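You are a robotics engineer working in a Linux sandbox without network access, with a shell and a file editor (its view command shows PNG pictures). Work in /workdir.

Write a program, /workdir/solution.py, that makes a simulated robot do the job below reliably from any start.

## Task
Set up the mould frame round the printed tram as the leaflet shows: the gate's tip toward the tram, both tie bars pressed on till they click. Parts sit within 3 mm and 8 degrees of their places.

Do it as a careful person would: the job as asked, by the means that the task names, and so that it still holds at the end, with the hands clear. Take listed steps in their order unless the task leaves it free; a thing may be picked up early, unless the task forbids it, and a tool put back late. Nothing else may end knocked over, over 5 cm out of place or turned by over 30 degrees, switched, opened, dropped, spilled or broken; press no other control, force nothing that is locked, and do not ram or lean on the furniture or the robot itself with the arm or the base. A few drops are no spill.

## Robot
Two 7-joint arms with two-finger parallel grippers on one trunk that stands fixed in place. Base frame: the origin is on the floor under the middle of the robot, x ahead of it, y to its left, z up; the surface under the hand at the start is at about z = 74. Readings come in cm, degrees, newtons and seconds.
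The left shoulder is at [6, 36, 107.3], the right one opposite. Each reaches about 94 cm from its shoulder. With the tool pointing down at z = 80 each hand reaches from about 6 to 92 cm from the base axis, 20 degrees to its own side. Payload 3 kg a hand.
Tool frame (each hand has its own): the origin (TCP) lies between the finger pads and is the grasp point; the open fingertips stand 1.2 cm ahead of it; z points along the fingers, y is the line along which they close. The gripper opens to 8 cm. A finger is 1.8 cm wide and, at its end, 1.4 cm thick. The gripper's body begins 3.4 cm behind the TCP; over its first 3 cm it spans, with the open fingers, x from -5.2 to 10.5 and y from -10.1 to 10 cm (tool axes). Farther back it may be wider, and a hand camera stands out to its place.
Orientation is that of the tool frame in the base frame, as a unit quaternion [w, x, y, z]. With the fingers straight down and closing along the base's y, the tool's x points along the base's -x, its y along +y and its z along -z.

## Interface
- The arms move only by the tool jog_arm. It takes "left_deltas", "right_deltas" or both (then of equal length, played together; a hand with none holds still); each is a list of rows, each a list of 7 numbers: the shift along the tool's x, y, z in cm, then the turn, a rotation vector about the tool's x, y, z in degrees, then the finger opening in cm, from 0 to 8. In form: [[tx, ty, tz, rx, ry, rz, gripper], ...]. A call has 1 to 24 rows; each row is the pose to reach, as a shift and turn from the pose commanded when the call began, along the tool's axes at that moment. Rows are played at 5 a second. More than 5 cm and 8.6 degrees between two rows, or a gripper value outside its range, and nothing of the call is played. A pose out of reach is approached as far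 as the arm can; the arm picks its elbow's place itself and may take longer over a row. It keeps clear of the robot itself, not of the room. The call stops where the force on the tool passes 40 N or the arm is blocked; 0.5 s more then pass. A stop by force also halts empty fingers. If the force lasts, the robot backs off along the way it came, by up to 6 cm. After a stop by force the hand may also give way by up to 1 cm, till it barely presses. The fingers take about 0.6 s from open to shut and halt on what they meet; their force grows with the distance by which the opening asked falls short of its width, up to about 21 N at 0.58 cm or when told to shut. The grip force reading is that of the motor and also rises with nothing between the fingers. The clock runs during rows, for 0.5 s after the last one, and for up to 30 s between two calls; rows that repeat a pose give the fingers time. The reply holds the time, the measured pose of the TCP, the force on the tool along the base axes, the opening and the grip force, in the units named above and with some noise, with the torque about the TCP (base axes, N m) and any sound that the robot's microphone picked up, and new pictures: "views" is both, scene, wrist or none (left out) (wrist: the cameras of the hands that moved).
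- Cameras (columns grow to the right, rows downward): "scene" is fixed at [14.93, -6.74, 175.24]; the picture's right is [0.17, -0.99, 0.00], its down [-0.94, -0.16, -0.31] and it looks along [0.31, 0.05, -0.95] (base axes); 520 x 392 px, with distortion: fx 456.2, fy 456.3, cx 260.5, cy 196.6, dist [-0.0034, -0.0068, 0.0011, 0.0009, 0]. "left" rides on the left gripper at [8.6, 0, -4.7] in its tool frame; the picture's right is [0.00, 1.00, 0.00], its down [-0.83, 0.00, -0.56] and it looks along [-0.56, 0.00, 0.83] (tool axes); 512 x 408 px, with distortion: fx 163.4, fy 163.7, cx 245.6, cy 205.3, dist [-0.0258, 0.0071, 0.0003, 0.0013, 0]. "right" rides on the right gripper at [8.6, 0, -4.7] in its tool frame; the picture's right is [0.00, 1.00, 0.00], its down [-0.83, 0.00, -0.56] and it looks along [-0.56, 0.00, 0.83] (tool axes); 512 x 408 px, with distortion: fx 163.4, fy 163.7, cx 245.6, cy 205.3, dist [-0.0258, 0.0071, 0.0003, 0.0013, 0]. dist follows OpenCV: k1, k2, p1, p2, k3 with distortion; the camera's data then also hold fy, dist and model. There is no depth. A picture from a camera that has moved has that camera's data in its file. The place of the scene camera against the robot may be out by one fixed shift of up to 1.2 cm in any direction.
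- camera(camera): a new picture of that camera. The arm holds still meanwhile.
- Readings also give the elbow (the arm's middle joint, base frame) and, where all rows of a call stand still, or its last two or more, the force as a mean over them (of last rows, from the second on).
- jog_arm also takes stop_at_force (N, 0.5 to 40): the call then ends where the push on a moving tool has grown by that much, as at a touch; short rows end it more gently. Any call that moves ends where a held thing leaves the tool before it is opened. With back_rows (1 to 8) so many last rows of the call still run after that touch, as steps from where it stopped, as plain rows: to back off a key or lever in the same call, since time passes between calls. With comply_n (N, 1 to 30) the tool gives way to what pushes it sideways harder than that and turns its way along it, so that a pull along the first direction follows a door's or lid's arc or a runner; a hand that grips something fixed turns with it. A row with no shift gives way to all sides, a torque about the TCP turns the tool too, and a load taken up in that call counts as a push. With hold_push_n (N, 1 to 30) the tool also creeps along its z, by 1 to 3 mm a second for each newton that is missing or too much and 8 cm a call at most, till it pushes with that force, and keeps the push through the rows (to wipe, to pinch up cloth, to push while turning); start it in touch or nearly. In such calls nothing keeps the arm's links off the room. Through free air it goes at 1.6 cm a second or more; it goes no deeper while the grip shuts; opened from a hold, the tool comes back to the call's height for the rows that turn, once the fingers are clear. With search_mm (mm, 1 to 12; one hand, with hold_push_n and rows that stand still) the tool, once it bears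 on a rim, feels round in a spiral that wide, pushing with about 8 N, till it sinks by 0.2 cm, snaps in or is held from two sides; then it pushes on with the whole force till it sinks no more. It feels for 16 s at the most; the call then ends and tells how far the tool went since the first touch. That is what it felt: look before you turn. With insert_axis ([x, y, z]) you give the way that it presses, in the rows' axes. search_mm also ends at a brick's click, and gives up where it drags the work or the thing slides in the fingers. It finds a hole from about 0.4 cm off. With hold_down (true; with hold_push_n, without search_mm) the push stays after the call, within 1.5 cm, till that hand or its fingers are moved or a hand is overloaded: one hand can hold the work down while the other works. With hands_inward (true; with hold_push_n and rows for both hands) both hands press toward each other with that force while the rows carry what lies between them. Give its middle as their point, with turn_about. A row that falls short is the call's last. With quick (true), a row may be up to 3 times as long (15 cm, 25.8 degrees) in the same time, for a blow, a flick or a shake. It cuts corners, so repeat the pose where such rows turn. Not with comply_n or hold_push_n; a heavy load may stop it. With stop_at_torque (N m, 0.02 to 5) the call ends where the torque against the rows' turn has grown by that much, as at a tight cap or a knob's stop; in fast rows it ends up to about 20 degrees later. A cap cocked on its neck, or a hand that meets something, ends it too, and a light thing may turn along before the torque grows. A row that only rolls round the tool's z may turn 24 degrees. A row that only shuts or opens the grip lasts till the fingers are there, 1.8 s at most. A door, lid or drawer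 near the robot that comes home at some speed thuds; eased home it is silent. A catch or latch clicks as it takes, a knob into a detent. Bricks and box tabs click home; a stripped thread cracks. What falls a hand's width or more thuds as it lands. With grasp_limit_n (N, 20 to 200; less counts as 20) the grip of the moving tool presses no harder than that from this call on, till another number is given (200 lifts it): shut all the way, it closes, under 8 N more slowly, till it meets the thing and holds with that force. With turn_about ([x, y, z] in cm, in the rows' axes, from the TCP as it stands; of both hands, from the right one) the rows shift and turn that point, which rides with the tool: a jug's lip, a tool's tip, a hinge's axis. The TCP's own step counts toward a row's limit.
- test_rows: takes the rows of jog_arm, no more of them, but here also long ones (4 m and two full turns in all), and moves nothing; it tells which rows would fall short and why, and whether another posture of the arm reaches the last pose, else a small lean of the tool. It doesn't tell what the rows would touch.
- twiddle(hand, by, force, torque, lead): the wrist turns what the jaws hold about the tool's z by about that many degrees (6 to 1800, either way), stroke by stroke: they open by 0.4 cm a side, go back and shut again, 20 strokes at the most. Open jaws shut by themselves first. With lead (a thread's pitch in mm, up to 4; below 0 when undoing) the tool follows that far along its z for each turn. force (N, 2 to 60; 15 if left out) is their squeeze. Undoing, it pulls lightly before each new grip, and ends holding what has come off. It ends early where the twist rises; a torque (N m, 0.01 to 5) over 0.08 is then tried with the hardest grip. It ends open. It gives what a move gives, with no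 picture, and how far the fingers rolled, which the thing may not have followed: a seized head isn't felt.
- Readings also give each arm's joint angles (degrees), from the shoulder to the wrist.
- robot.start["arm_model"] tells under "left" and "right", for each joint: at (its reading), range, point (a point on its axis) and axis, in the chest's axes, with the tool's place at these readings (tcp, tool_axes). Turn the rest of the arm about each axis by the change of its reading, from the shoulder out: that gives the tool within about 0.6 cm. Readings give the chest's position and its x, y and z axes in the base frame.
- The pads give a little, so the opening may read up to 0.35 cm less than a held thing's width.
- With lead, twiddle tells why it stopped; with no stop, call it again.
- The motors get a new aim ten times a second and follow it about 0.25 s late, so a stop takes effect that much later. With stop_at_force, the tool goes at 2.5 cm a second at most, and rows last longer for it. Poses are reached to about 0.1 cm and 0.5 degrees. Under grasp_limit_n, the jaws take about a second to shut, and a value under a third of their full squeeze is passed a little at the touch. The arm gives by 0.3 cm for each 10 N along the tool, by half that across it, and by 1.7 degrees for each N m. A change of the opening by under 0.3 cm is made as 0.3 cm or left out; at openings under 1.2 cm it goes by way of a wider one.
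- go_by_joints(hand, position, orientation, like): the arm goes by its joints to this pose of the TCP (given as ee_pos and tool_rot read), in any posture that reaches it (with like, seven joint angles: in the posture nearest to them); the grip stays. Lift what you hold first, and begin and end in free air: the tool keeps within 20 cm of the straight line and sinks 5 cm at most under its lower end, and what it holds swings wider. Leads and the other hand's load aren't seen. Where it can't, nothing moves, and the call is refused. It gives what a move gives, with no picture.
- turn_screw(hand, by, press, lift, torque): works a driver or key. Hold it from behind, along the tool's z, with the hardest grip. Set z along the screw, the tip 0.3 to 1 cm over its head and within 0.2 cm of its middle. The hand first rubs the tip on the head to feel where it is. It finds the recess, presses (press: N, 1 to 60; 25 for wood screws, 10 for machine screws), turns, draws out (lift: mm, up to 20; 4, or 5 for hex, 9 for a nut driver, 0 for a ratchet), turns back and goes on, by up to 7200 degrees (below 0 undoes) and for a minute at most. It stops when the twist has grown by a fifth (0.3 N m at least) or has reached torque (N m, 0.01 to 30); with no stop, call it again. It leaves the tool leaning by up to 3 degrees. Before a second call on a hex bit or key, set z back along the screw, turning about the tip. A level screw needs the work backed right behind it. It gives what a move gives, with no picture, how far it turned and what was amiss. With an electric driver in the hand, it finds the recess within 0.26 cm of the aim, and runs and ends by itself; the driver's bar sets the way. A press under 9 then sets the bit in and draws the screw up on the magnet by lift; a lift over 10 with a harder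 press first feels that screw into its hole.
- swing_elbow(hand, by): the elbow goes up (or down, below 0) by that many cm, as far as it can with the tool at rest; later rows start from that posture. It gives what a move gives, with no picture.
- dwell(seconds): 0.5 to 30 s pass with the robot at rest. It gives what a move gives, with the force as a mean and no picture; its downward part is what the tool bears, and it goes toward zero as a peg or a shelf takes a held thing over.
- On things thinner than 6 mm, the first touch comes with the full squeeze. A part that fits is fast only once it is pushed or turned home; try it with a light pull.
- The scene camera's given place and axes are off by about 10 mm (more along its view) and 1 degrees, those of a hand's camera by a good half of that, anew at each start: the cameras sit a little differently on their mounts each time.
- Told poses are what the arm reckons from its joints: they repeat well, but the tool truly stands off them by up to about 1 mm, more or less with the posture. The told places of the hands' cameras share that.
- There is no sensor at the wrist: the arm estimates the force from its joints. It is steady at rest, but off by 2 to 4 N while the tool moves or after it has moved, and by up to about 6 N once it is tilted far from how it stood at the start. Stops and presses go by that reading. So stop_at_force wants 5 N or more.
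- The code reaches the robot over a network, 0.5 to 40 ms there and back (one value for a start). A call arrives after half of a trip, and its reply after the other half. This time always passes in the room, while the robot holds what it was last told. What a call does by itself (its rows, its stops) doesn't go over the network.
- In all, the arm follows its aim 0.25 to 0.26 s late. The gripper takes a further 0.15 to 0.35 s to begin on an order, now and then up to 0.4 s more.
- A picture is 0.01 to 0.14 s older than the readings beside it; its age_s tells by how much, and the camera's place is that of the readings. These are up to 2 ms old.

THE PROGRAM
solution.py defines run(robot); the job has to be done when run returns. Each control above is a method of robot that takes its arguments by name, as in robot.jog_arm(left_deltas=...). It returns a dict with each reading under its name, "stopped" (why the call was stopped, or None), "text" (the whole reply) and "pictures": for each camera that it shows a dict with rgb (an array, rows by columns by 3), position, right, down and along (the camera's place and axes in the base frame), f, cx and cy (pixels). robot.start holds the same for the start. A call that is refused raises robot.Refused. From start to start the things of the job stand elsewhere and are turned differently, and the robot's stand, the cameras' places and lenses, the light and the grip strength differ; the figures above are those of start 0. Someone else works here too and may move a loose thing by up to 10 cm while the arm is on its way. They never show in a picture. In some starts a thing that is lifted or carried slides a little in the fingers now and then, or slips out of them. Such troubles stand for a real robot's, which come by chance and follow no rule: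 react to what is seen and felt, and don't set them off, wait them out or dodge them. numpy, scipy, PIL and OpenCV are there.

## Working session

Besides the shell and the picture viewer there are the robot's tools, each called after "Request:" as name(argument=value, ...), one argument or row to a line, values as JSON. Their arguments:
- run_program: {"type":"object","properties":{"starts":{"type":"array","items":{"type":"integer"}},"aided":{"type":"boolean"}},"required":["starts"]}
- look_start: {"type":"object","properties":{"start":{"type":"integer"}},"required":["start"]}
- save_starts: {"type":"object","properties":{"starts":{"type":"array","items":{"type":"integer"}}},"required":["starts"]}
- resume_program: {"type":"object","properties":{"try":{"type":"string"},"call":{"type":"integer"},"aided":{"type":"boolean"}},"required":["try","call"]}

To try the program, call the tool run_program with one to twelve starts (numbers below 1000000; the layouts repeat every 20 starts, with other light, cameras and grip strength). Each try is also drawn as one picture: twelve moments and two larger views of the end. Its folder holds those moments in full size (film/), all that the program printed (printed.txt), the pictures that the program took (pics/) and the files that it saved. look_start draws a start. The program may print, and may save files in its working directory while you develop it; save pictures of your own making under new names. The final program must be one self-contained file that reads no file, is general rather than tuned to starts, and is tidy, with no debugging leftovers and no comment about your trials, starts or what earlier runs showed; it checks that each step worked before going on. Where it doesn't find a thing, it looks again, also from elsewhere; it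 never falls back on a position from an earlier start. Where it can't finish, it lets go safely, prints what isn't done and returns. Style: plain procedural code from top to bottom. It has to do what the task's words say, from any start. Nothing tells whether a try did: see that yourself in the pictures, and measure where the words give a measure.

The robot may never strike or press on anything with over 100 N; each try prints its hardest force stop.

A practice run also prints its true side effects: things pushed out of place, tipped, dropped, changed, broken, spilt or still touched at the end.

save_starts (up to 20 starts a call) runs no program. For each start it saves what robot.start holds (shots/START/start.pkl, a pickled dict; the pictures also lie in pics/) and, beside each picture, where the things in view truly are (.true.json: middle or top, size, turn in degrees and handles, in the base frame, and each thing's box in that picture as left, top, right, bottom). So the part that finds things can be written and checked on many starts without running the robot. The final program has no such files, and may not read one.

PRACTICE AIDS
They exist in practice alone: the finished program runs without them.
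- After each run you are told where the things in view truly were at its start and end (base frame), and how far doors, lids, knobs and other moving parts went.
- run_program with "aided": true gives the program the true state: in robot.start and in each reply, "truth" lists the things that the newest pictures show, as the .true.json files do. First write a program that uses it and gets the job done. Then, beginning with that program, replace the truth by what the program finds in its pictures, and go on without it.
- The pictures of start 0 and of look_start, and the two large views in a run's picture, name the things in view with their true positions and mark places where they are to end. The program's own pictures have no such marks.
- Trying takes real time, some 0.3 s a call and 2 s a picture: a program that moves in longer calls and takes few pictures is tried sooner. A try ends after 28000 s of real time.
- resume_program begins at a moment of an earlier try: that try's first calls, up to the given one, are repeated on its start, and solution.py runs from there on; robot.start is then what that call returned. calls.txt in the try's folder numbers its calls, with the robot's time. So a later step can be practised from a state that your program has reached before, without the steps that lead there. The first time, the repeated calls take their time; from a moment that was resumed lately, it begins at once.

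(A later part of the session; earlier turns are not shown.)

```bash
cd /workdir && cat src/h_plan.py
```

```text
# ---------------------------------------------------------------- choosing a grasp

GRIPS = {  # heights of the grasp point over the part's foot, its offsets along the part, the turns that look alike
    "bed": ((1.45, 1.9, 2.3), (0, 1.5, 3, 4.5), (0,)),
    "cone": ((1.35, 1.55, 1.75), (0, 0.4, 0.7), range(0, 360, 15)),
    "tram": ((1.9, 2.2, 2.55), (0, 0.8, 1.6), (0, 180)),
    "gate": ((1.9, 2.2, 2.55), (0,), (0,)),
    "long wall": ((4.55, 5.0), (0, 1, 2), (0, 180)),
    "short wall": ((4.55, 5.0), (0, 0.6, 1), (0, 180)),
    "tie bar": ((1.35, 1.6, 1.9), (0, 1, 2, 3.1), (0, 180)),
}
EDGE_GRIPS = {  # for a flat wall: the tool's leans, and how far from the wall's end the fingertips are, best first
    "long wall": ((20, -20, 30, 10, -10, 40), (1.9, 0.8)),
    "short wall": ((45, 50, 40), (0.6,)),
}
DETOUR_COST = 2.5


def skewed_span(width, lean, skew):
    """How far apart the fingers must be to pass a part that lies askew between them."""
    return (width + (1.8 + 0.03 * abs(lean)) * abs(np.sin(np.radians(skew)))) / np.cos(np.radians(skew))


@functools.cache
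def grasp_options(kind):
    """The ways to hold a part, cheapest first. Grip is the tool's pose on the part as the fingers come down,
    hold once they are shut: a part that is taken askew turns between them, and must be set down again."""
    heights, offsets, alike = GRIPS[kind]
    skews = (0,) if kind == "cone" or "wall" in kind else (0, 15, -15, 30, -30) + (45, -45) * (kind == "tie bar")
    options = []
    for yaw in sorted({0, 180, *alike, *((90, 270) if kind in ("tram", "gate") else ())}):
        crosswise = kind != "cone" and yaw % 180 > 0
        width = np.ptp(apply(turn("z", -yaw), SHAPES[kind].corners)[:, 1])
        along = {0} if crosswise else {*offsets, *(-x for x in offsets)}
        levels = heights[:1] if crosswise and kind == "gate" else heights  # higher up, a finger rides up its tip
        for offset, height, lean, skew in itertools.product(along, levels, (0, 10, -10, 20, -20, 30, 40), skews):
            spot = shift(-0.98 * (kind == "gate" and crosswise)) @ turn("z", yaw) @ shift(offset, 0, height)
            hold, grip = (spot @ turn("z", angle) @ turn("y", lean) @ DOWN for angle in (0, skew))
            span = skewed_span(width, lean, skew)
            for spare in (1.4, 0.8):
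                cost = (2 * abs(offset) / max(*offsets, 0.1) + 2 * (height - heights[0]) + 0.07 * abs(lean)
                        + 0.6 * (spare < 1) + 1.5 * crosswise + 0.04 * abs(skew))
                if span + spare <= 8 and not (skew and crosswise):
                    options.append(SimpleNamespace(cost=cost, grip=grip, hold=hold, width=width, span=span,
                                                   opening=max(span + spare, 1.3), laid=np.eye(4), after=np.eye(4),
                                                   direct=not skew and not (kind == "gate" and crosswise)))
    return sorted(options, key=lambda option: option.cost)


def turns_left(kind, pose):
    """How many quarter turns in the hand it takes to set a part upright. A long one cannot be held by its ends."""
    rest = rest_of(pose)
    return 0 if rest == 0 else 2 if rest == 3 or rest < 3 and SHAPES[kind].radius > 4 else 1


def hand_depths(lean):
    """How far the fingers and the rest of the hand reach below the grasp point when the tool leans."""
    return [-apply(turn("y", lean) @ DOWN, skin)[:, 2].min() for skin in (FINGER_SKIN, BODY_SKIN)]


def grasp_points(corners, face, lean, pitch):
    """Good grasp points, with their costs, on a part that is taken at a lean and set down pitched about the y axis.
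    Corners and face (the smaller of the two that the pads meet) are about the part's centre."""
    cell, tool = 0.05, turn("y", lean) @ DOWN
    reach = np.linalg.norm(corners[:, ::2], axis=1).max() + 1.5
    steps = np.arange(-reach, reach, cell)
    local = np.stack(np.meshgrid(steps, [0], steps, indexing="ij"), -1)[:, 0]
    touched = np.zeros(local.shape[:2], np.float32)
    outline = (apply(inverse(tool), face)[:, ::-2] + reach) / cell
    cv2.fillConvexPoly(touched, cv2.convexHull((outline * 16).astype(np.int32)), cell ** 2, cv2.LINE_8, 4)
    area = cv2.boxFilter(touched, -1, (38, 36), anchor=(14, 18), normalize=False, borderType=cv2.BORDER_CONSTANT)
    points = apply(tool, local)
    cost = (1 + 0.1 * np.linalg.norm(points, axis=-1)) / np.sqrt(np.maximum(area, 1e-4))
    cost[(area < 0.07) | (local[..., 2] > apply(inverse(tool), corners)[:, 2].min() + 3)] = np.inf
    for angle in (0, pitch):
        fingers, body = hand_depths(lean + angle)
        height = apply(turn("y", angle), points)[..., 2] - apply(turn("y", angle), corners)[:, 2].min()
        cost[(height < fingers + 0.11) | (height < body + 0.35)] = np.inf
    chosen = []
    while len(chosen) < 6 and cost.min() < np.inf:
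        best = np.unravel_index(cost.argmin(), cost.shape)
        chosen.append((cost[best], points[best]))
        cost[np.linalg.norm(points - points[best], axis=-1) < 0.15 * reach] = np.inf
    return chosen


def edge_options(kind, rest):
    """The ways to hold a flat wall by its top and foot so that it can be handed over: the hand takes it
    near one end and leans outward, which leaves the middle of the top free for the other hand.
    Each suits the one hand that has its camera toward the robot when it holds the wall upright."""
    leans, insets = EDGE_GRIPS[kind]
    for lean, inset, yaw, depth, spare in itertools.product(leans, insets, (0, 180), (0.6, 0.3, -0.11), (1.4, 0.8)):
        lying = turn("z", yaw) @ RESTS[rest] @ shift(*-SHAPES[kind].middle)
        tool = turn("y", lean) @ DOWN
        tips = apply(tool, FINGER_SKIN)
        x, _, z = tips[tips[:, 2].argmin()]
        grip = inverse(lying) @ shift(np.sign(lean) * (SHAPES[kind].high[0] - inset) - x, 0, -0.2 - depth - z) @ tool
        cost = 0.15 * leans.index(lean) + 0.4 * insets.index(inset) + 0.5 * (0.6 - depth) + 0.6 * (spare < 1)
        yield SimpleNamespace(cost=cost, grip=grip, hold=grip, width=WALL, span=WALL, opening=WALL + spare,
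                              laid=shift(z=0.2 + max(depth, 0)) @ lying, after=lying, direct=True,
                              hands=["right" if grip[2, 1] > 0 else "left"])


@functools.cache
def turn_options(kind, rest):
    """The ways to hold a part that is not upright, cheapest first. Laid is its pose as it is set down again:
    turned nearer to upright (a squat part drops the last degrees by itself) or, failing that, as it lay."""
    shape, wall, options = SHAPES[kind], "wall" in kind, []
    if wall and rest > 2:  # a wall on its end or its top is pushed over instead
        return options
    for yaw in (0, 90, 180, 270):
        lying = turn("z", yaw) @ RESTS[rest] @ shift(*-shape.middle)
        corners = apply(lying, shape.corners)
        width = np.ptp(corners[:, 1])
        face = min((corners[side * corners[:, 1] > width / 2 - 0.03] for side in (1, -1)),
                   key=lambda face: np.ptp(face[:, ::2], axis=0).prod())
        for pitch in (0, 90, -90, 80, -80, 70, -70) if width < 7 else ():
            after, short = turn("y", 90 * np.sign(pitch)) @ lying, -abs(pitch) % 90
            points = apply(after, shape.corners) - apply(after, shape.skin.mean(0))
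            foot = points[points[:, 2] < points[:, 2].min() + 0.1]
            tipping = np.degrees(np.arctan2(np.ptp(foot[:, 0]), np.ptp(points[:, 2])))
            stands = (foot[:, :2].min(0) < 0).all() and (foot[:, :2].max(0) > 0).all() and short < 0.6 * tipping
            if pitch and (wall or not stands or turns_left(kind, after) >= turns_left(kind, lying)):
                continue
            laid = shift(z=-apply(turn("y", pitch), corners)[:, 2].min()) @ turn("y", pitch) @ lying
            skews = (0,) if pitch or wall or width > 5 else (0, 20, -20, 40, -40)
            for lean in range(max(-50, -50 - pitch), min(81, 81 - pitch), 10):
                points = grasp_points(corners, face, lean, pitch)
                for (cost, point), skew, spare in itertools.product(points, skews, (1.4, 0.8)):
                    pivot = shift(point[0] if np.ptp(face[:, 0]) > 3 else face[:, 0].mean())
                    hold, grip = (inverse(lying) @ pivot @ turn("z", angle) @ inverse(pivot) @ shift(*point)
                                  @ turn("y", lean) @ DOWN for angle in (0, skew))
                    span = min(skewed_span(width, lean, skew), 2 * abs(apply(inverse(grip), shape.corners)[:, 1]).max())
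                    cost += 0.06 * short + 3e-4 * (lean ** 2 + (lean + pitch) ** 2) + 0.04 * abs(skew) + 0.6 * (spare < 1)
                    options.append(SimpleNamespace(cost=cost, grip=grip, hold=hold, width=0.8 * width, span=span,
                                                   opening=span + spare, laid=laid, after=after, pitch=pitch,
                                                   direct=False, hands=SIDE))
    least = min(option.cost for option in options if option.pitch or wall)
    for option in options:
        option.cost += (0 if option.pitch else 3.5 if wall else 5) - least
    options += edge_options(kind, rest) if wall else []
    return sorted(options, key=lambda option: option.cost)


def reach_cost(hand, tool):
    """How awkward a pose of the tool is for an arm, the more so where it has failed before."""
    return posture_cost(hand, tool) + 3 * sum(apart(tool, pose) < 1.2 and gap(tool, pose)[1] < 13 for pose in job.failed)


def release_opening(option):
    return max(option.width + 0.7, 1.3)


def sight_cost(kind, pose, grip):
    """How much of a part the base would hide from the camera of the hand that holds it."""
    eye = apply(pose @ grip, np.array([8.6, 0, -4.7]))
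    return 1.5 * hidden(apply(shift(z=0.7) @ pose, SHAPES[kind].corners[::3]), eye, job.things[:1]).mean()


def best_goal(kind, hand, option, goals, room, limit):
    """The cheapest of the goals at which a part held so can be set down, with its cost."""
    best = limit, None
    for cost, goal in sorted(((posture_cost(hand, goal @ option.grip), goal) for goal in goals), key=lambda c: c[0]):
        if cost < best[0]:
            cost += 0.2 * crowding(room, goal @ option.grip, release_opening(option))
        if cost < best[0]:
            cost += sight_cost(kind, goal, option.grip)
        if cost < best[0]:
            best = cost, goal
    return best


def make_plan(option, **details):
    return SimpleNamespace(**{**vars(option), "in_the_way": False, **details})


def plan_turn(part, place, room, limit):
    """The best hand and grasp for a part that is not upright, if one costs less than the limit."""
    best, pose = None, resting(part)
    pose = shift(z=max(-heights_of(make_thing(part.kind, pose)).min(), 0)) @ pose
    for option in turn_options(part.kind, rest_of(pose)):
        if option.cost >= limit:
            break
        tool = pose @ option.grip
        cost, hand = min((option.cost + reach_cost(hand, tool), hand) for hand in option.hands)
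        if cost < limit and (cost := cost + crowding(room, tool, option.opening)) < limit:
            limit = cost
            best = make_plan(option, cost=cost, part=part, place=place, hand=hand, start=tool, goal=None)
    return best


def plan_grasp(part, place, room, limit, holder=None):
    """The best hand and grasp for a part, which may be in a holder's hand, if one costs less than the limit.
    Its goal is None where the part must first be set down in the open or, if it is a wall, handed over."""
    if rest_of(part.pose):
        return plan_turn(part, place, room, limit)
    goals = [job.things[0].pose @ place @ turn("z", angle) for angle in GRIPS[part.kind][2]]
    hands, room_at_part = ([other_hand(holder.hand)], make_room([holder])) if holder else (SIDE, room)
    detour = np.inf if "wall" in part.kind else DETOUR_COST
    best, pose = None, resting(part)
    for option in grasp_options(part.kind):
        least = option.cost + (0 if option.direct else detour)
        if least >= limit:
            continue
        tool = pose @ option.grip
        costs = {hand: reach_cost(hand, tool) for hand in hands}
        if least + min(costs.values()) >= limit:
            continue
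        extra = crowding(room_at_part, tool, option.opening)
        if least + min(costs.values()) + extra >= limit:
            continue
        extra += sight_cost(part.kind, part.pose, option.grip)
        if not option.direct:
            extra += 10 * np.mean(room[0][cells_under(make_thing(part.kind, tool @ inverse(option.hold)))] > 0)
        for hand in hands:
            cost = option.cost + costs[hand] + extra
            if cost < limit:
                onward, goal = best_goal(part.kind, hand, option, goals * option.direct, room,
                                         min(detour, limit - cost + 0.01))
                if cost + onward < limit:
                    limit = cost + onward
                    best = make_plan(option, cost=limit, part=part, place=place, hand=hand, start=tool, goal=goal)
    return best


def plan_takeover(load):
    """Where to hold a wall upright in the air: the hand that holds it, as an obstacle, and the other hand's grasp."""
    tool, room, best = inverse(load.in_hand), make_room(job.things), (20, None, None)
    for y, swing in itertools.product((0, -8, 8), (0, 15, -15)):
        yaw = -120 * SIDE[load.hand] + swing - bearing(tool[:3, 2])
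        wall = make_thing(load.part.kind, shift(42, y, TABLE + 20) @ turn("z", yaw))
        holder = SimpleNamespace(**vars(make_thing("hand", wall.pose @ tool)), hand=load.hand)
        cost = 0.03 * abs(swing) + 0.1 * abs(y) + 3 * crowding(room, shift(z=-2) @ holder.pose, 8)
        plan = plan_grasp(wall, load.place, room, best[0] - cost, holder)
        best = (cost + plan.cost, holder, plan) if plan else best
    check(best[2], "the other hand cannot take it over")
    return best[1:]


def on_table(point):
    """Whether a point lies on the mat or close by it."""
    return any(job.mat[map_cells(point + offset)] for offset in rect(-2.5, 2.5, -2.5, 2.5, 0))


def free_steps(part, place, room):
    """Straight slides that bring a part to where it lies on the table and can be grasped, best first."""
    outline, free = apply(part.pose, SHAPES[part.kind].skin), []
    fallen = make_thing(part.kind, levelled(part, rest=(1 if part.pose[2, 1] > 0 else 2) if "wall" in part.kind else None))
    fallen.pose = shift(z=-heights_of(fallen).min()) @ fallen.pose
    for way in lathe(0, 0, (1, 0)):
        least = np.inf
        for distance in np.arange(0, 22.1, 0.5):
            touching = np.count_nonzero(room[0][map_cells(outline + way * distance)] > outline[:, 2] - TABLE + 0.25)
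            least = min(least, touching)
            if touching > 1.3 * least or not on_table(centre(part) + way * distance):
                break
            free += [way * distance] * (distance in (1, 2, 3.5, 5, 7, 9.5, 12, 15, 18, 22))
    steps, bound = [], 14
    for step in sorted(free, key=np.linalg.norm):
        moved = make_thing(part.kind, shift(*step) @ fallen.pose)
        cost = 0.25 * np.linalg.norm(step) + 0.06 * gap(part.pose, moved.pose)[1]
        if not room[-2][cells_under(moved)].any() and (plan := plan_grasp(moved, place, room, min(bound - cost, 6))):
            steps.append((cost + plan.cost, step))
            bound = min(bound, cost + plan.cost + 5)
    return sorted(steps, key=lambda step: step[0])


def closed_fingers(yaw, lean, height):
    """The pose of the tool with the tips of its closed fingers at a height over the table."""
    tool = turn("z", yaw) @ turn("y", lean) @ DOWN
    return shift(z=TABLE + height - apply(tool, FINGER_SKIN)[:, 2].min()) @ tool


def pushing_poses(part, way):
    """Poses of the closed fingers at the side of a part, from which they push it along a way, with their costs."""
    skin, middle = apply(part.pose, SHAPES[part.kind].skin), centre(part)
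    if part.kind == "gate" and rest_of(part.pose) == 0:
        skin, middle = skin[abs(SHAPES["gate"].skin[:, 0]) < 0.9], part.pose[:3, 3]
    faces = ConvexHull(skin[:, :2] - middle[:2]).equations
    face = faces[np.argmax(faces[:, :2] @ way[:2] / faces[:, 2])]
    inward, across, slant = np.r_[-face[:2], 0], np.array([face[1], -face[0], 0]), -face[:2] @ way[:2]
    contact = middle + way * face[2] / slant
    distances = np.hypot(*(skin - contact)[:, :2].T)
    low, top = np.percentile(skin[distances < distances.min() + 0.5, 2] - TABLE, (0, 100))
    heights = [max(low, 0) + min(0.4, 0.3 * (top - low))] + [top - 0.25] * int(1 < top - low < 2.5)
    for lean, yaw, height in itertools.product((0, 15, -15, 30, 45), range(0, 360, 15), heights) if slant > 0.8 else ():
        tool = closed_fingers(bearing(inward) + yaw, lean, height)
        tips = apply(tool, FINGER_SKIN)
        tips = tips[tips[:, 2] < TABLE + top + 0.1]
        leading = tips[tips @ inward > (tips @ inward).max() - 0.04]
        point, leeway = leading.mean(0), max(np.ptp(leading @ across) / 2 - 0.25, 0)
        cost = 8 * (1 - slant) + 0.05 * abs(lean) + 0.5 * (yaw % 90 > 0) + 3 * max(point[2] - TABLE - low - 0.8, 0)
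        for aside in sorted({0, leeway, -leeway}):
            yield cost + abs(aside), shift(*(contact - point - 0.35 * inward + aside * across)[:2]) @ tool


def plan_push(part, place, room, limit):
    """The best way to slide a part with the closed fingers to where it can be grasped."""
    @functools.cache
    def starts(way):
        return [(cost, start) for cost, start in pushing_poses(part, np.array(way))
                if crowding(room, start, 0) < np.inf and crowding(beside_part, start, 0) < np.inf]

    best, beside_part = SimpleNamespace(cost=limit, hand=None), make_room([part])
    for step_cost, step in free_steps(part, place, room):
        slide = step + 0.35 * unit(step)
        for cost, start in starts(tuple(unit(step).round(6))) if step_cost < best.cost else ():
            posture, hand = min((max(reach_cost(hand, start), posture_cost(hand, shift(*slide) @ start)), hand) for hand in SIDE)
            cost, tight = cost + step_cost + posture, 0
            for share in (1, 0, 0.5, 0.25, 0.75, 0.1, 0.4, 0.6, 0.9):
                if cost + tight < best.cost:
                    tight = max(tight, crowding(room, shift(*slide * share) @ start, 0))
            if cost + tight < best.cost:
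                best = SimpleNamespace(cost=cost + tight, part=part, hand=hand, start=start, slide=slide)
    return best if best.hand else None


def plan_clearing(parts):
    """A grasp that takes away the loose neighbour nearest to some parts that cannot be got at."""
    def distance(thing):
        return outline.query(apply(thing.pose, SHAPES[thing.kind].skin)[:, :2])[0].min()

    outline = KDTree(np.vstack([apply(part.pose, SHAPES[part.kind].skin)[:, :2] for part in parts]))
    for thing in sorted((thing for kind in PLACES for thing in loose(kind)), key=distance):
        if distance(thing) < 8 and not any(thing is part for part in parts):
            plan = plan_grasp(thing, PLACES[thing.kind][-1], make_room(besides(thing)), 12)
            if plan:
                return make_plan(plan, goal=None, direct=False, in_the_way=True)
    return None


def open_spot(load, room):
    """A pose on the bare mat to which a held part can be taken, and from which it can be taken further.
    Returns it with the pose in which the part then comes to rest."""
    free = cv2.distanceTransform((job.mat & (room[1] == 0)).astype(np.uint8), cv2.DIST_L2, 5)[::20, ::20] * CELL
    kind, spots = load.part.kind, []
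    sunk = apply(load.after, SHAPES[kind].corners)[:, 2].min()
    for cell, yaw in itertools.product(np.argsort(-free, axis=None)[:60], range(0, 360, 30)):
        spot = shift(*MAP_CORNER + np.array(np.unravel_index(cell, free.shape)) * 20 * CELL, TABLE) @ turn("z", yaw)
        spots.append((posture_cost(load.hand, spot @ load.laid @ load.hold) - 0.2 * free.flat[cell], spot))
    best = np.inf, None, None
    for cost, spot in sorted(spots, key=lambda option: option[0]):
        pose, after = spot @ load.laid, spot @ shift(z=-sunk) @ load.after
        if cost < best[0] and not room[-1][cells_under(make_thing(kind, pose))].any():
            cost += crowding(room, pose @ load.hold, load.opening)
            if cost < best[0]:
                plan = plan_grasp(make_thing(kind, after), load.place, room, min(best[0] - cost, DETOUR_COST))
                best = min(best, (cost + (plan.cost if plan else 8), pose, after), key=lambda option: option[0])
    check(best[0] < np.inf, "there is no room to set it down")
    return best[1:]


PLACES = {  # where the parts go, in the frame's axes
    "bed": [shift(0, 0, PLATE)],
    "cone": [shift(u, v, PLATE + BED) for u, v in BED_STUDS],
    "tram": [shift(TRAM_POCKET, 0, PLATE + POCKET)],
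    "gate": [shift(GATE_POCKET, 0, PLATE + POCKET)],
    "long wall": [shift(0, side * LONG_SLOT, PLATE) for side in (1, -1)],
    "short wall": [shift(side * SHORT_SLOT, 0, PLATE) @ turn("z", 90) for side in (1, -1)],
    "tie bar": [shift(side * SHORT_SLOT, 0, POST) @ turn("z", 90) for side in (1, -1)],
}
```

```bash
cd /workdir && cat src/k_pick.py src/y_run.py src/z_dev.py; cat t46.py t47.py
```

```text
# ---------------------------------------------------------------- handling a loose part

def come_down(part, hand, tool, opening):
    """Brings the fingers down beside a part, checking on the way that it lies as was thought.
    Tool is the pose to reach, in the part's axes. Returns the pictures taken on the way."""
    job.focus = centre(part)[:2]
    views = [side_view(hand, part)] if "wall" in part.kind else []
    travel(hand, raised(resting(part) @ tool, 7), opening)
    before, views = part.pose, views + [take_view(hand)]
    score = refit(part, views)
    if "wall" not in part.kind and rest_of(part.pose) == 0:
        for rival in find(part.kind, views, besides(part), job.focus, 4, 1):
            if rival.score > score + 0.1:
                part.pose = rival.pose
                raise Setback("it lies otherwise than it seemed to")
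    check(score > FAINT and apart(before, part.pose) < 0.8, "it is not where it was seen")
    goal = resting(part) @ tool
    move(hand, raised(goal, 7))
    lower(hand, goal)
    if heights_of(part).max() < 0.8:  # a thin part is taken right at the table
        creep(hand, shift(z=-0.5) @ goal, 5, 0.15)
        jog(hand, [shift(z=0.04) @ job.aim[hand]] * 2)
    return views


def grip(plan):
    """Shuts the fingers on a part, and notes how it then sits in the hand."""
    part, hand = plan.part, plan.hand
    views = come_down(part, hand, plan.grip, plan.opening) + [take_view(hand)]
    before = part.pose
    check(refit(part, views) > FAINT and apart(before, part.pose) < 0.4, "it is not between the fingers")
    width = set_opening(hand, 0)
    if not plan.width - 0.3 < width < plan.span + 0.2:
        set_opening(hand, plan.opening)
        raise Setback("the fingers did not shut on it")
    if width > plan.span + 0.02 and "wall" not in part.kind:  # it may be on its side, and is to be looked at again
        plan.goal = None
    if width > 0.6 * plan.width + 0.4 * plan.span:
        plan.hold = plan.grip
    offset = to_row(inverse(tool_pose(hand)) @ (part.pose if plan.goal is not None else resting(part)) @ plan.grip)
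    plan.in_hand = from_row(offset * [1, 0, 1, 0, 1, 0]) @ inverse(plan.hold)


def release(opening):
    hand, job.load = job.load.hand, None
    set_opening(hand, opening)
    move(hand, raised(tool_pose(hand), 7), 2.0)


def pick(plan):
    """Grips a part and lifts it, unless it is stuck."""
    grip(plan)
    job.things, job.load, job.taken = besides(plan.part), plan, plan.part
    if creep(plan.hand, raised(job.aim[plan.hand], 3), 18) > 0.5:
        release(plan.opening)
        raise Setback("it is stuck")


def hand_over(load):
    """Holds a wall that was picked up flat upright in the air, where the other hand takes it by its top.
    Returns the new load."""
    giver, taker, others = load.hand, other_hand(load.hand), job.things
    holder, plan = plan_takeover(load)
    wall, level = plan.part, shift(*holder.pose[:3, 3]) @ turn("z", heading(giver, holder.pose)[0]) @ DOWN
    travel(giver, level, 0, level[2, 3] - TABLE)
    move(giver, holder.pose)
    view = take_view(giver)
    wall.pose, _ = fit(wall, [view], [], (0.1, 0.05, 0.1, 0.3, 4, 0.3), (10, 8, 6, 4, 3, 2), view.tool)
    job.things = [*others, holder]
    try:
        far_side = -90 * np.sign(load.grip[1, 2])
        views = [side_view(taker, wall, far_side + way * np.array([30, 55, 80])) for way in (-1, 1)]
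        check(refit(wall, views, 5) > FAINT, "the other hand does not see it")
        plan = plan_grasp(wall, load.place, make_room(others), 20, holder)
        check(plan, "the other hand cannot take it over")
        grip(plan)
    except Setback:
        travel(taker, parking(taker), 8.0, 24)
        move(giver, level)
        raise
    finally:
        job.things = others
    job.load = plan
    set_opening(giver, 6.6)
    move(giver, job.aim[giver] @ shift(z=-10), 2.0)
    travel(giver, parking(giver), 8.0, 24)
    return plan


def push(plan):
    """Slides a part with the closed fingers."""
    part, hand = plan.part, plan.hand
    come_down(part, hand, inverse(resting(part)) @ plan.start, 0)
    job.things, job.focus, job.taken = besides(part), job.focus + plan.slide[:2] / 2, part
    short = creep(hand, shift(*plan.slide) @ job.aim[hand], 12)
    creep(hand, shift(*-0.5 * unit(plan.slide)) @ raised(job.aim[hand], 0.5))
    check(short < 1, "it does not slide")


def set_down():
    """Sets the held part down in the open, or a wall back where it stood unless it was in the way there."""
    load, part = job.load, job.load.part
    if "wall" in part.kind and part.pose[2, 2] > 0.999 and heights_of(part).min() < 1 and not load.in_the_way:
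        spot = after = part.pose
    else:
        spot, after = open_spot(load, make_room(job.things))
    tool = spot @ inverse(load.in_hand)
    travel(load.hand, shift(z=2.5) @ tool, 0, 6)
    creep(load.hand, shift(z=-0.3) @ tool, 6)
    job.left = make_thing(part.kind, after)
    job.focus = centre(job.left)[:2]
    release(load.opening)


# ---------------------------------------------------------------- putting a part in its place

ENTRY = {  # the height over its place at which a part can first meet the frame
    "bed": STUD - PLATE, "cone": 0.6, "tram": 0.5, "gate": 0.5,
    "long wall": STUD - PLATE, "short wall": STUD - PLATE, "tie bar": STUD - POST,
}


def seen_place(view, kind, place, others):
    """Where a view shows a place to be: by the base, and for the parts that go on the bed, by the bed."""
    base = make_thing("base", job.base[view.hand])
    base.pose, _ = fit(base, [view], others[1:], (0.15, 0.15, 0.1, 0.2, 0.2, 0.3), (4, 3, 2, 1.5))
    if kind not in ("cone", "tram", "gate"):
        return upright(base.pose @ place)
    bed = make_thing("bed", base.pose @ PLACES["bed"][0])
    rest = [base] + [thing for thing in others[1:] if thing.kind != "bed"]
    bed.pose, _ = fit(bed, [view], rest, (0.1, 0.1, 0.05, 0.1, 0.1, 0.3), (3, 2, 1.5))
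    return upright(bed.pose @ inverse(PLACES["bed"][0]) @ place)


def seen_in_hand(view, load):
    """Where a view shows the held part to be, which may have slid down between the fingers."""
    def judged(drop, spread):
        trial = make_thing(load.part.kind, shift(z=-drop) @ expected)
        trial.pose, support = fit(trial, [view], job.things, spread, (4, 3, 2, 1.5), view.tool)
        return trial.pose, support * np.sqrt(max(colour_match(trial, [view], job.things), 0))

    expected = view.tool @ load.in_hand
    best, merit = judged(0, (0.04, 0.05, 0.05, 0.2, 0.3, 0.4))
    merit = max(merit + 0.05, 0.4)
    for drop in (0.25, 0.5, 0.75) if "wall" not in load.part.kind else ():
        pose, score = judged(drop, (0.005, 0.05, 0.3, 0.2, 0.1, 0.4))
        if score > merit and expected[2, 3] - pose[2, 3] > 0.1:
            best, merit = pose, score
    return best


def line_up(load, place):
    """Brings the held part to just over its place, by sight. Returns the tool's pose for the part in its place."""
    hand, kind = load.hand, load.part.kind
    target = job.base[hand] @ place
    travel(hand, shift(z=max(ENTRY[kind] + 2, 5)) @ target @ inverse(load.in_hand), 0, 10)
    for _ in range(2):
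        view = take_view(hand)
        held = make_thing(kind, seen_in_hand(view, load))
        load.in_hand = inverse(view.tool) @ held.pose
        goal = seen_place(view, kind, place, job.things + [held]) @ inverse(load.in_hand)
        move(hand, shift(z=job.aim[hand][2, 3] - goal[2, 3]) @ goal)
        creep(hand, shift(z=ENTRY[kind] + 0.5) @ goal)
    return goal


def seat(load, goal):
    """Lowers the held part till it bears on something, feeling for its place where it catches early."""
    hand, wall = load.hand, "wall" in load.part.kind
    home = 1.2 if wall else 0.3  # a wall's slide in the fingers does not show
    if wall and creep(hand, shift(z=POST - PLATE - 0.2) @ goal) < 0.4:
        for along in (0.15, -0.15, 0):
            jog(hand, [shift(z=POST - PLATE - 0.2) @ goal @ shift(along)] * 2)
    if creep(hand, shift(z=-0.15) @ goal) > home + 0.15:
        bear_down(hand, 10, [job.aim[hand]] * 5, search_mm=2.5, insert_axis=(-goal[2, :3]).tolist())
    elif not job.reply["stopped"]:
        creep(hand, shift(z=-1.3) @ goal, 6, 0.15)
    height = tool_pose(hand)[2, 3] - goal[2, 3]
    if not -1 < height < home:
        creep(hand, shift(z=ENTRY[load.part.kind] + 0.5) @ goal)
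        raise Setback("it does not go in")


def press_home(hand, part):
    """Presses on the middle of a tie bar with the closed fingertips. Returns whether it clicked."""
    top = part.pose @ shift(z=SHAPES[part.kind].high[2] + 1.2)
    tool = min((top @ turn("z", angle) @ DOWN for angle in (0, 180)),
               key=lambda pose: posture_cost(hand, pose) + 0.01 * gap(pose, job.aim[hand])[1])
    job.opening[hand] = 0
    move(hand, shift(z=3) @ tool)
    creep(hand, shift(z=-0.2) @ tool)
    for force in (25, 30):
        if not job.clicked:
            bear_down(hand, force, [job.aim[hand]] * 12)
    move(hand, shift(z=7) @ tool, 2.0)
    return job.clicked


def in_place(part, view):
    """Whether a view shows a part sitting in its place."""
    others = besides(part)
    part.pose = seen_place(view, part.kind, part.place, others + [part])
    pose, support = fit(part, [view], others, (0.2, 0.2, 0.1, 2, 2, 2 * (part.kind != "cone")), (4, 3, 2, 1.5))
    distance, angle = gap(part.pose, pose)
    return support > 0.55 and distance < 0.3 and angle < 6


def put_in(load):
    """Puts the held part in its place, lets go and checks that it sits there."""
    hand, part = load.hand, load.part
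    place = inverse(job.things[0].pose) @ load.goal
    goal = line_up(load, place)
    job.focus, job.clicked = goal[:2, 3], False
    seat(load, goal)
    part.pose = goal @ load.in_hand
    release(release_opening(load))
    part.place = place
    job.things.append(part)
    if part.kind == "tie bar":
        seated = job.clicked or press_home(hand, part)
    else:
        seated = "wall" not in part.kind and in_place(part, take_view(hand)) or any(
            in_place(part, side_view(hand, part, angles)) for angles in ((90, 60, 120, -90), (-90, -60, -120, 45)))
    if not seated:
        job.things = besides(part)
        raise Setback("it does not sit in its place")


# ---------------------------------------------------------------- the job

def on_frame(part):
    return (abs(apply(inverse(job.things[0].pose) @ part.pose, SHAPES[part.kind].skin)[:, :2]) < (8.2, 4.1)).all(1).any()


def choose(kind, place):
    """The cheapest plan for a loose part of a kind: a grasp or, where that is awkward, a push or, failing both,
    a grasp of what is in the way. A part that has fallen on the frame comes first."""
    best, parts = None, [part for part in loose(kind) if on_frame(part)] or loose(kind)
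    for planner in (plan_grasp, plan_push):
        for part in parts:
            best = planner(part, place, make_room(besides(part)), best.cost if best else 20) or best
        if best and best.cost < 7:
            break
    return best or plan_clearing(parts)


def fill(kind, place):
    """Gets a part of a kind into a place, looking again after each setback. Returns whether it is there."""
    everywhere = job.things[0].pose[:2, 3] + np.array([(-4, 22), (14, 14), (-8, 0), (14, -14), (-4, -22)])
    for attempt in range(14):
        plan = None
        try:
            if job.load:
                set_down()
            if attempt:
                look_again(np.array([job.focus]))
            if not loose(kind) or attempt == 7 or attempt == 1 and missing(kind) > 0:
                look_again(everywhere)
            check(loose(kind), "it is not to be seen")
            job.focus = loose(kind)[0].pose[:2, 3]
            plan = choose(kind, place)
            check(plan, "there is no room for the hand beside it")
            for hand in SIDE:
                untangle(hand)
            if hasattr(plan, "slide"):
                push(plan)
                continue
            pick(plan)
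            load = hand_over(plan) if "wall" in kind and plan.goal is None and plan.direct else plan
            if load.goal is not None:
                put_in(load)
                return True
        except (Setback, job.robot.Refused) as setback:
            print(f"{kind}: {setback}")
            job.failed += [plan.start] if plan else []
    return False


def withdraw():
    """Sets down whatever is held and takes both hands clear."""
    for _ in range(3):
        try:
            if job.load:
                set_down()
            for hand in sorted(SIDE, key=lambda hand: gap(job.aim[hand], parking(hand))[0]):
                travel(hand, parking(hand), 8.0, 24)
            return
        except (Setback, job.robot.Refused) as setback:
            print(f"withdrawing: {setback}")


def run(robot):
    job.robot, job.reply = robot, robot.start
    job.aim = {hand: tool_pose(hand) for hand in SIDE}
    job.opening = {hand: 8.0 for hand in SIDE}
    job.mount = {hand: np.eye(4) for hand in SIDE}
    job.base, job.things, job.failed, job.clicked = {}, [], [], False
    job.surroundings, job.load, job.taken, job.left = np.zeros(MAP_SIZE, np.float32), None, None, None
    steps = [(kind, place) for kind, places in PLACES.items() for place in places]
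    for nearer in (0, 5, -4):
        try:
            survey(nearer)
            break
        except (Setback, robot.Refused) as setback:
            print(f"survey: {setback}")
    if job.things:
        job.focus = job.things[0].pose[:2, 3]
        while steps and fill(*steps[0]):
            steps.pop(0)
    withdraw()
    print("Not done: " + ", ".join(kind for kind, _ in steps) if steps else "The mould frame is set up.")


# ======== development hooks (not part of the final program)
import pickle as _pk, time as _tm, sys as _sys, re as _re, builtins as _bi
np.set_printoptions(suppress=True, linewidth=200, precision=2)
_n = [0]; _calls = [0]; _fits = []
_logf = open('log.txt', 'w')
def _names():
    f = _sys._getframe(3); names = []
    while f and len(names) < 2:
        if f.f_code.co_name[0] not in '<_' and f.f_code.co_name not in ('fit', 'jog', 'wrapped'): names.append(f.f_code.co_name)
        f = f.f_back
    return names
def _log(*a):
    _bi.print('#%d' % _calls[0], '<'.join(_names()), *a, file=_logf, flush=True)
def print(*a):
    _log('PRINT', *a); _bi.print(*a)
def _show(T): return '(%.2f %.2f %.2f|%.1f t%.1f)' % (*T[:3, 3], np.degrees(np.arctan2(T[1, 0], T[0, 0])), np.degrees(np.arccos(min(1, abs(T[2, 2])))))
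_make_view = make_view
def make_view(hand, picture, tool, opening):
    v = _make_view(hand, picture, tool, opening)
    v.n = _n[0]; _n[0] += 1
    p = {k: x for k, x in picture.items() if k != 'rgb'}
    p['png'] = cv2.imencode('.png', picture['rgb'])[1]
    p['load'] = job.load and (job.load.part.kind, job.load.in_hand); p['call'] = _calls[0]
    _pk.dump((hand, p, tool, opening, [(t.kind, t.pose, t.place) for t in job.things]), open('view%03d.pkl' % v.n, 'wb'))
    return v
_fit = fit; _slides = []
def fit(thing, views, others, spread, reaches, frame=None, *a, **k):
    T, s = _fit(thing, views, others, spread, reaches, frame, *a, **k)
    who = _sys._getframe(1).f_code.co_name
    if who == 'judged': _slides.append((s, T))
    elif who not in ('best_fit', 'walls_in', 'find_base', 'free_fit'):
        F = shift(*thing.pose[:3, 3]) if frame is None else frame
        _fits.append((thing.kind, thing.pose, T, [v.n for v in views], [(t.kind, t.pose) for t in others], spread, reaches, frame))
        _log('fit%d' % (len(_fits) - 1), thing.kind, 'v%d' % views[-1].n, _show(T), 'd', to_row(inverse(F) @ T @ inverse(thing.pose) @ F), 's%.2f' % s)
    return T, s
_seen = seen_in_hand
def seen_in_hand(view, load):
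    _slides.clear(); T = _seen(view, load)
    d = lambda T: to_row(inverse(view.tool) @ T @ inverse(load.in_hand))
    s1, T1 = max(_slides[1:] or _slides, key=lambda x: x[0])
    _fits.append((load.part.kind, view.tool @ load.in_hand, T, [view.n], [(t.kind, t.pose) for t in job.things]))
    _log('HAND fit%d' % (len(_fits) - 1), load.part.kind, 'v%d' % view.n, 'H0 %.2f' % _slides[0][0], d(_slides[0][1])[[0, 1, 5]], 'H1 %.2f' % s1, d(T1)[[0, 2, 4]], '' if T is _slides[0][1] else 'SLID %s' % d(T)[[0, 2, 4]])
    return T
_jog = jog
def jog(hand, poses, **o):
    r = None
    try:
        r = _jog(hand, poses, **o)
        return r
    finally:
        snd = [l for l in job.reply['text'].split('\n') if l.strip() and not _re.match(r'time|left_|right_|chest|stopped|stops so|.*joints allow', l)]
        if o or r or snd or _sys._getframe(1).f_code.co_name != 'move':
            why = _re.sub(r'stopped in row \d+ \(\w+ hand\): ', '', job.reply['stopped'] or '')
            _log('jog', hand[0], ' '.join('%s=%s' % (k[:6], x) for k, x in o.items() if k != 'insert_axis'), _show(tool_pose(hand)), 'miss', tool_pose(hand)[:3, 3] - poses[-1][:3, 3], 'F', reading(hand, 'wrist_force'), 'w%.2f' % reading(hand, 'grip_width'), 'TOUCH' if 'as much as' in why else why[:110], snd or '')
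def _wrap(name, text):
    f = globals()[name]
    def wrapped(*a, **k):
        t = _tm.process_time(); r = f(*a, **k); t = _tm.process_time() - t
        s = text(r, *a)
        if s: _log(name.upper(), s, '%.0fs' % t if t > 2 else '')
        return r
    globals()[name] = wrapped
def _plan(p, kind, *a):
    if not p: return kind + ' NONE ' + ' '.join(_show(t.pose) for t in loose(kind))
    if hasattr(p, 'grip'): return '%s %s %s cost %.1f grip %s open %.1f %s' % (kind, _show(p.part.pose), p.hand, p.cost, _show(p.grip), p.opening, 'CLEAR '+p.part.kind if p.in_the_way else 'TURN %d lean %.0f' % (p.pitch, np.degrees(np.arcsin(p.start[2, 0]))) if hasattr(p, 'pitch') else ('EDGE' if 'wall' in kind else 'RELAY') if p.goal is None else '')
    return '%s %s %s cost %.1f PUSH %s to %s' % (kind, _show(p.part.pose), p.hand, p.cost, _show(p.start), p.slide)
_wrap('choose', _plan)
_wrap('refit', lambda r, t, *v: '%s %.2f' % (t.kind, r))
_wrap('in_place', lambda r, t, v: '%s %s' % (t.kind, r))
_wrap('find', lambda r, kind, *a: kind + ' ' + ' '.join('%s%.2f' % (_show(t.pose), t.score) for t in r))
_wrap('find_rack', lambda r, *a: 'rack ' + ' '.join('%s%s%.2f' % (t.kind[0], _show(t.pose) if t.kind == 'block' else '', t.score) for t in r))
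_wrap('untangle', lambda r, h: '%s %s' % (h[0], reading(h, 'joint angles').round()))
_wrap('plan_takeover', lambda r, l, *a: _show(r[0].pose) + ' ' + _plan(r[1], l.part.kind))
_wrap('right_way_up', lambda r, w, v, o: 'FLIP' * (r is not w.pose) + ' up %s from %d views' % (r[:3, 2], len(v)))
_wrap('open_spot', lambda r, *a: _show(r[0]))
def _lie(t): return '%s (%.2f %.2f %.2f) rest%d tilt %.0f s%.2f' % (t.kind, *centre(t), rest_of(t.pose), np.degrees(np.arccos(np.clip(t.pose[2, 2], -1, 1))), getattr(t, 'score', 0))
def _true(kind, n):
    name = {'bed': 'parting bed', 'cone': 'locating cone', 'tram': 'printed tram', 'gate': 'pouring gate', 'long wall': 'long mould wall', 'short wall': 'short mould wall', 'tie bar': 'tie bar'}[kind]
    return [t for t in _truth.get(n, []) if t['name'] == name]
_lying = []
def _found(r, g, V, others):
    _lying.append((g.kind, g.pose, r.pose, [v.n for v in V], [(t.kind, t.pose) for t in others]))
    T = min(_true(g.kind, V[0].n), key=lambda t: np.linalg.norm(centre(r) - t['centre']), default=None)
    return 'L%d v%d+%d ' % (len(_lying) - 1, V[0].n, len(V)) + _lie(r) + (' TRUE %s tilt %s' % (T['centre'], T['tilt']) if T else '')
_wrap('find_lying', _found)
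class _Robot:
    def __init__(s, r): s.r = r; s.start = r.start; s.Refused = r.Refused
    def __getattr__(s, name):
        def call(**k):
            _calls[0] += 1
            r = getattr(s.r, name)(**k)
            _bi.print('#%d' % _calls[0], name, r.get('text'), file=_raw, flush=True)
            if r.get('truth') and name == 'camera': _truth[_n[0]] = r['truth']
            return r
        return call
_raw = open('raw.txt', 'w'); _truth = {}
_run = run
def run(robot):
    try:
        _run(_Robot(robot))
    finally:
        _pk.dump({k: x for k, x in vars(job).items() if k in ('mount', 'base')}, open('job.pkl', 'wb'))
        _pk.dump(_lying, open('lying.pkl', 'wb'))
        _pk.dump((_fits, _truth), open('fits.pkl', 'wb'))
        np.savez_compressed('maps.npz', s=job.surroundings, m=getattr(job, 'mat', 0))
from mc import *
def chain(kind,place):
    seq=[]
    for _ in range(6):
        p=choose(kind,place); seq.append(kind_of(p).replace('clear_','-')+(' %.0f'%p.cost if p else ''))
        if not p or not getattr(p,'in_the_way',0): break
        job.things=besides(p.part); spot,after=open_spot(p,make_room(job.things)); job.things.append(make_thing(p.part.kind,after))
    return seq
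if __name__=='__main__':
    for seed in eval(sys.argv[1]):
        if seed==-1: at('032_start29',226); print('plate cone',chain('cone',PLACES['cone'][1])); continue
        lay,kind,place,part=case(seed); print(seed,kind,rest_of(part.pose),chain(kind,place),flush=True)
from mc import *
at('032_start29',226); part=[t for t in loose('cone') if on_frame(t)][0]; room=make_room(besides(part))
print(show(inverse(job.things[0].pose)@part.pose))
for lean in (20,30,40,50):
  for off in (0.4,0.7,0.9):
    for h in (1.55,1.75,1.95):
        T=shift(*part.pose[:3,3])@turn('z',180)@shift(off,0,h)@turn('y',lean)@DOWN
        F=apply(T,FINGER_SKIN+np.sign(FINGER_SKIN)*[0,1.1,0]); B=apply(T,BODY_SKIN)
        m=lambda P:(P[:,2]-TABLE-room[0][map_cells(P)])
        print(lean,off,h,'fing %.2f body %.2f'%(m(F).min(),m(B).min()),BODY_SKIN[m(B).argmin()],[round(posture_cost(x,T),1) for x in SIDE])
```

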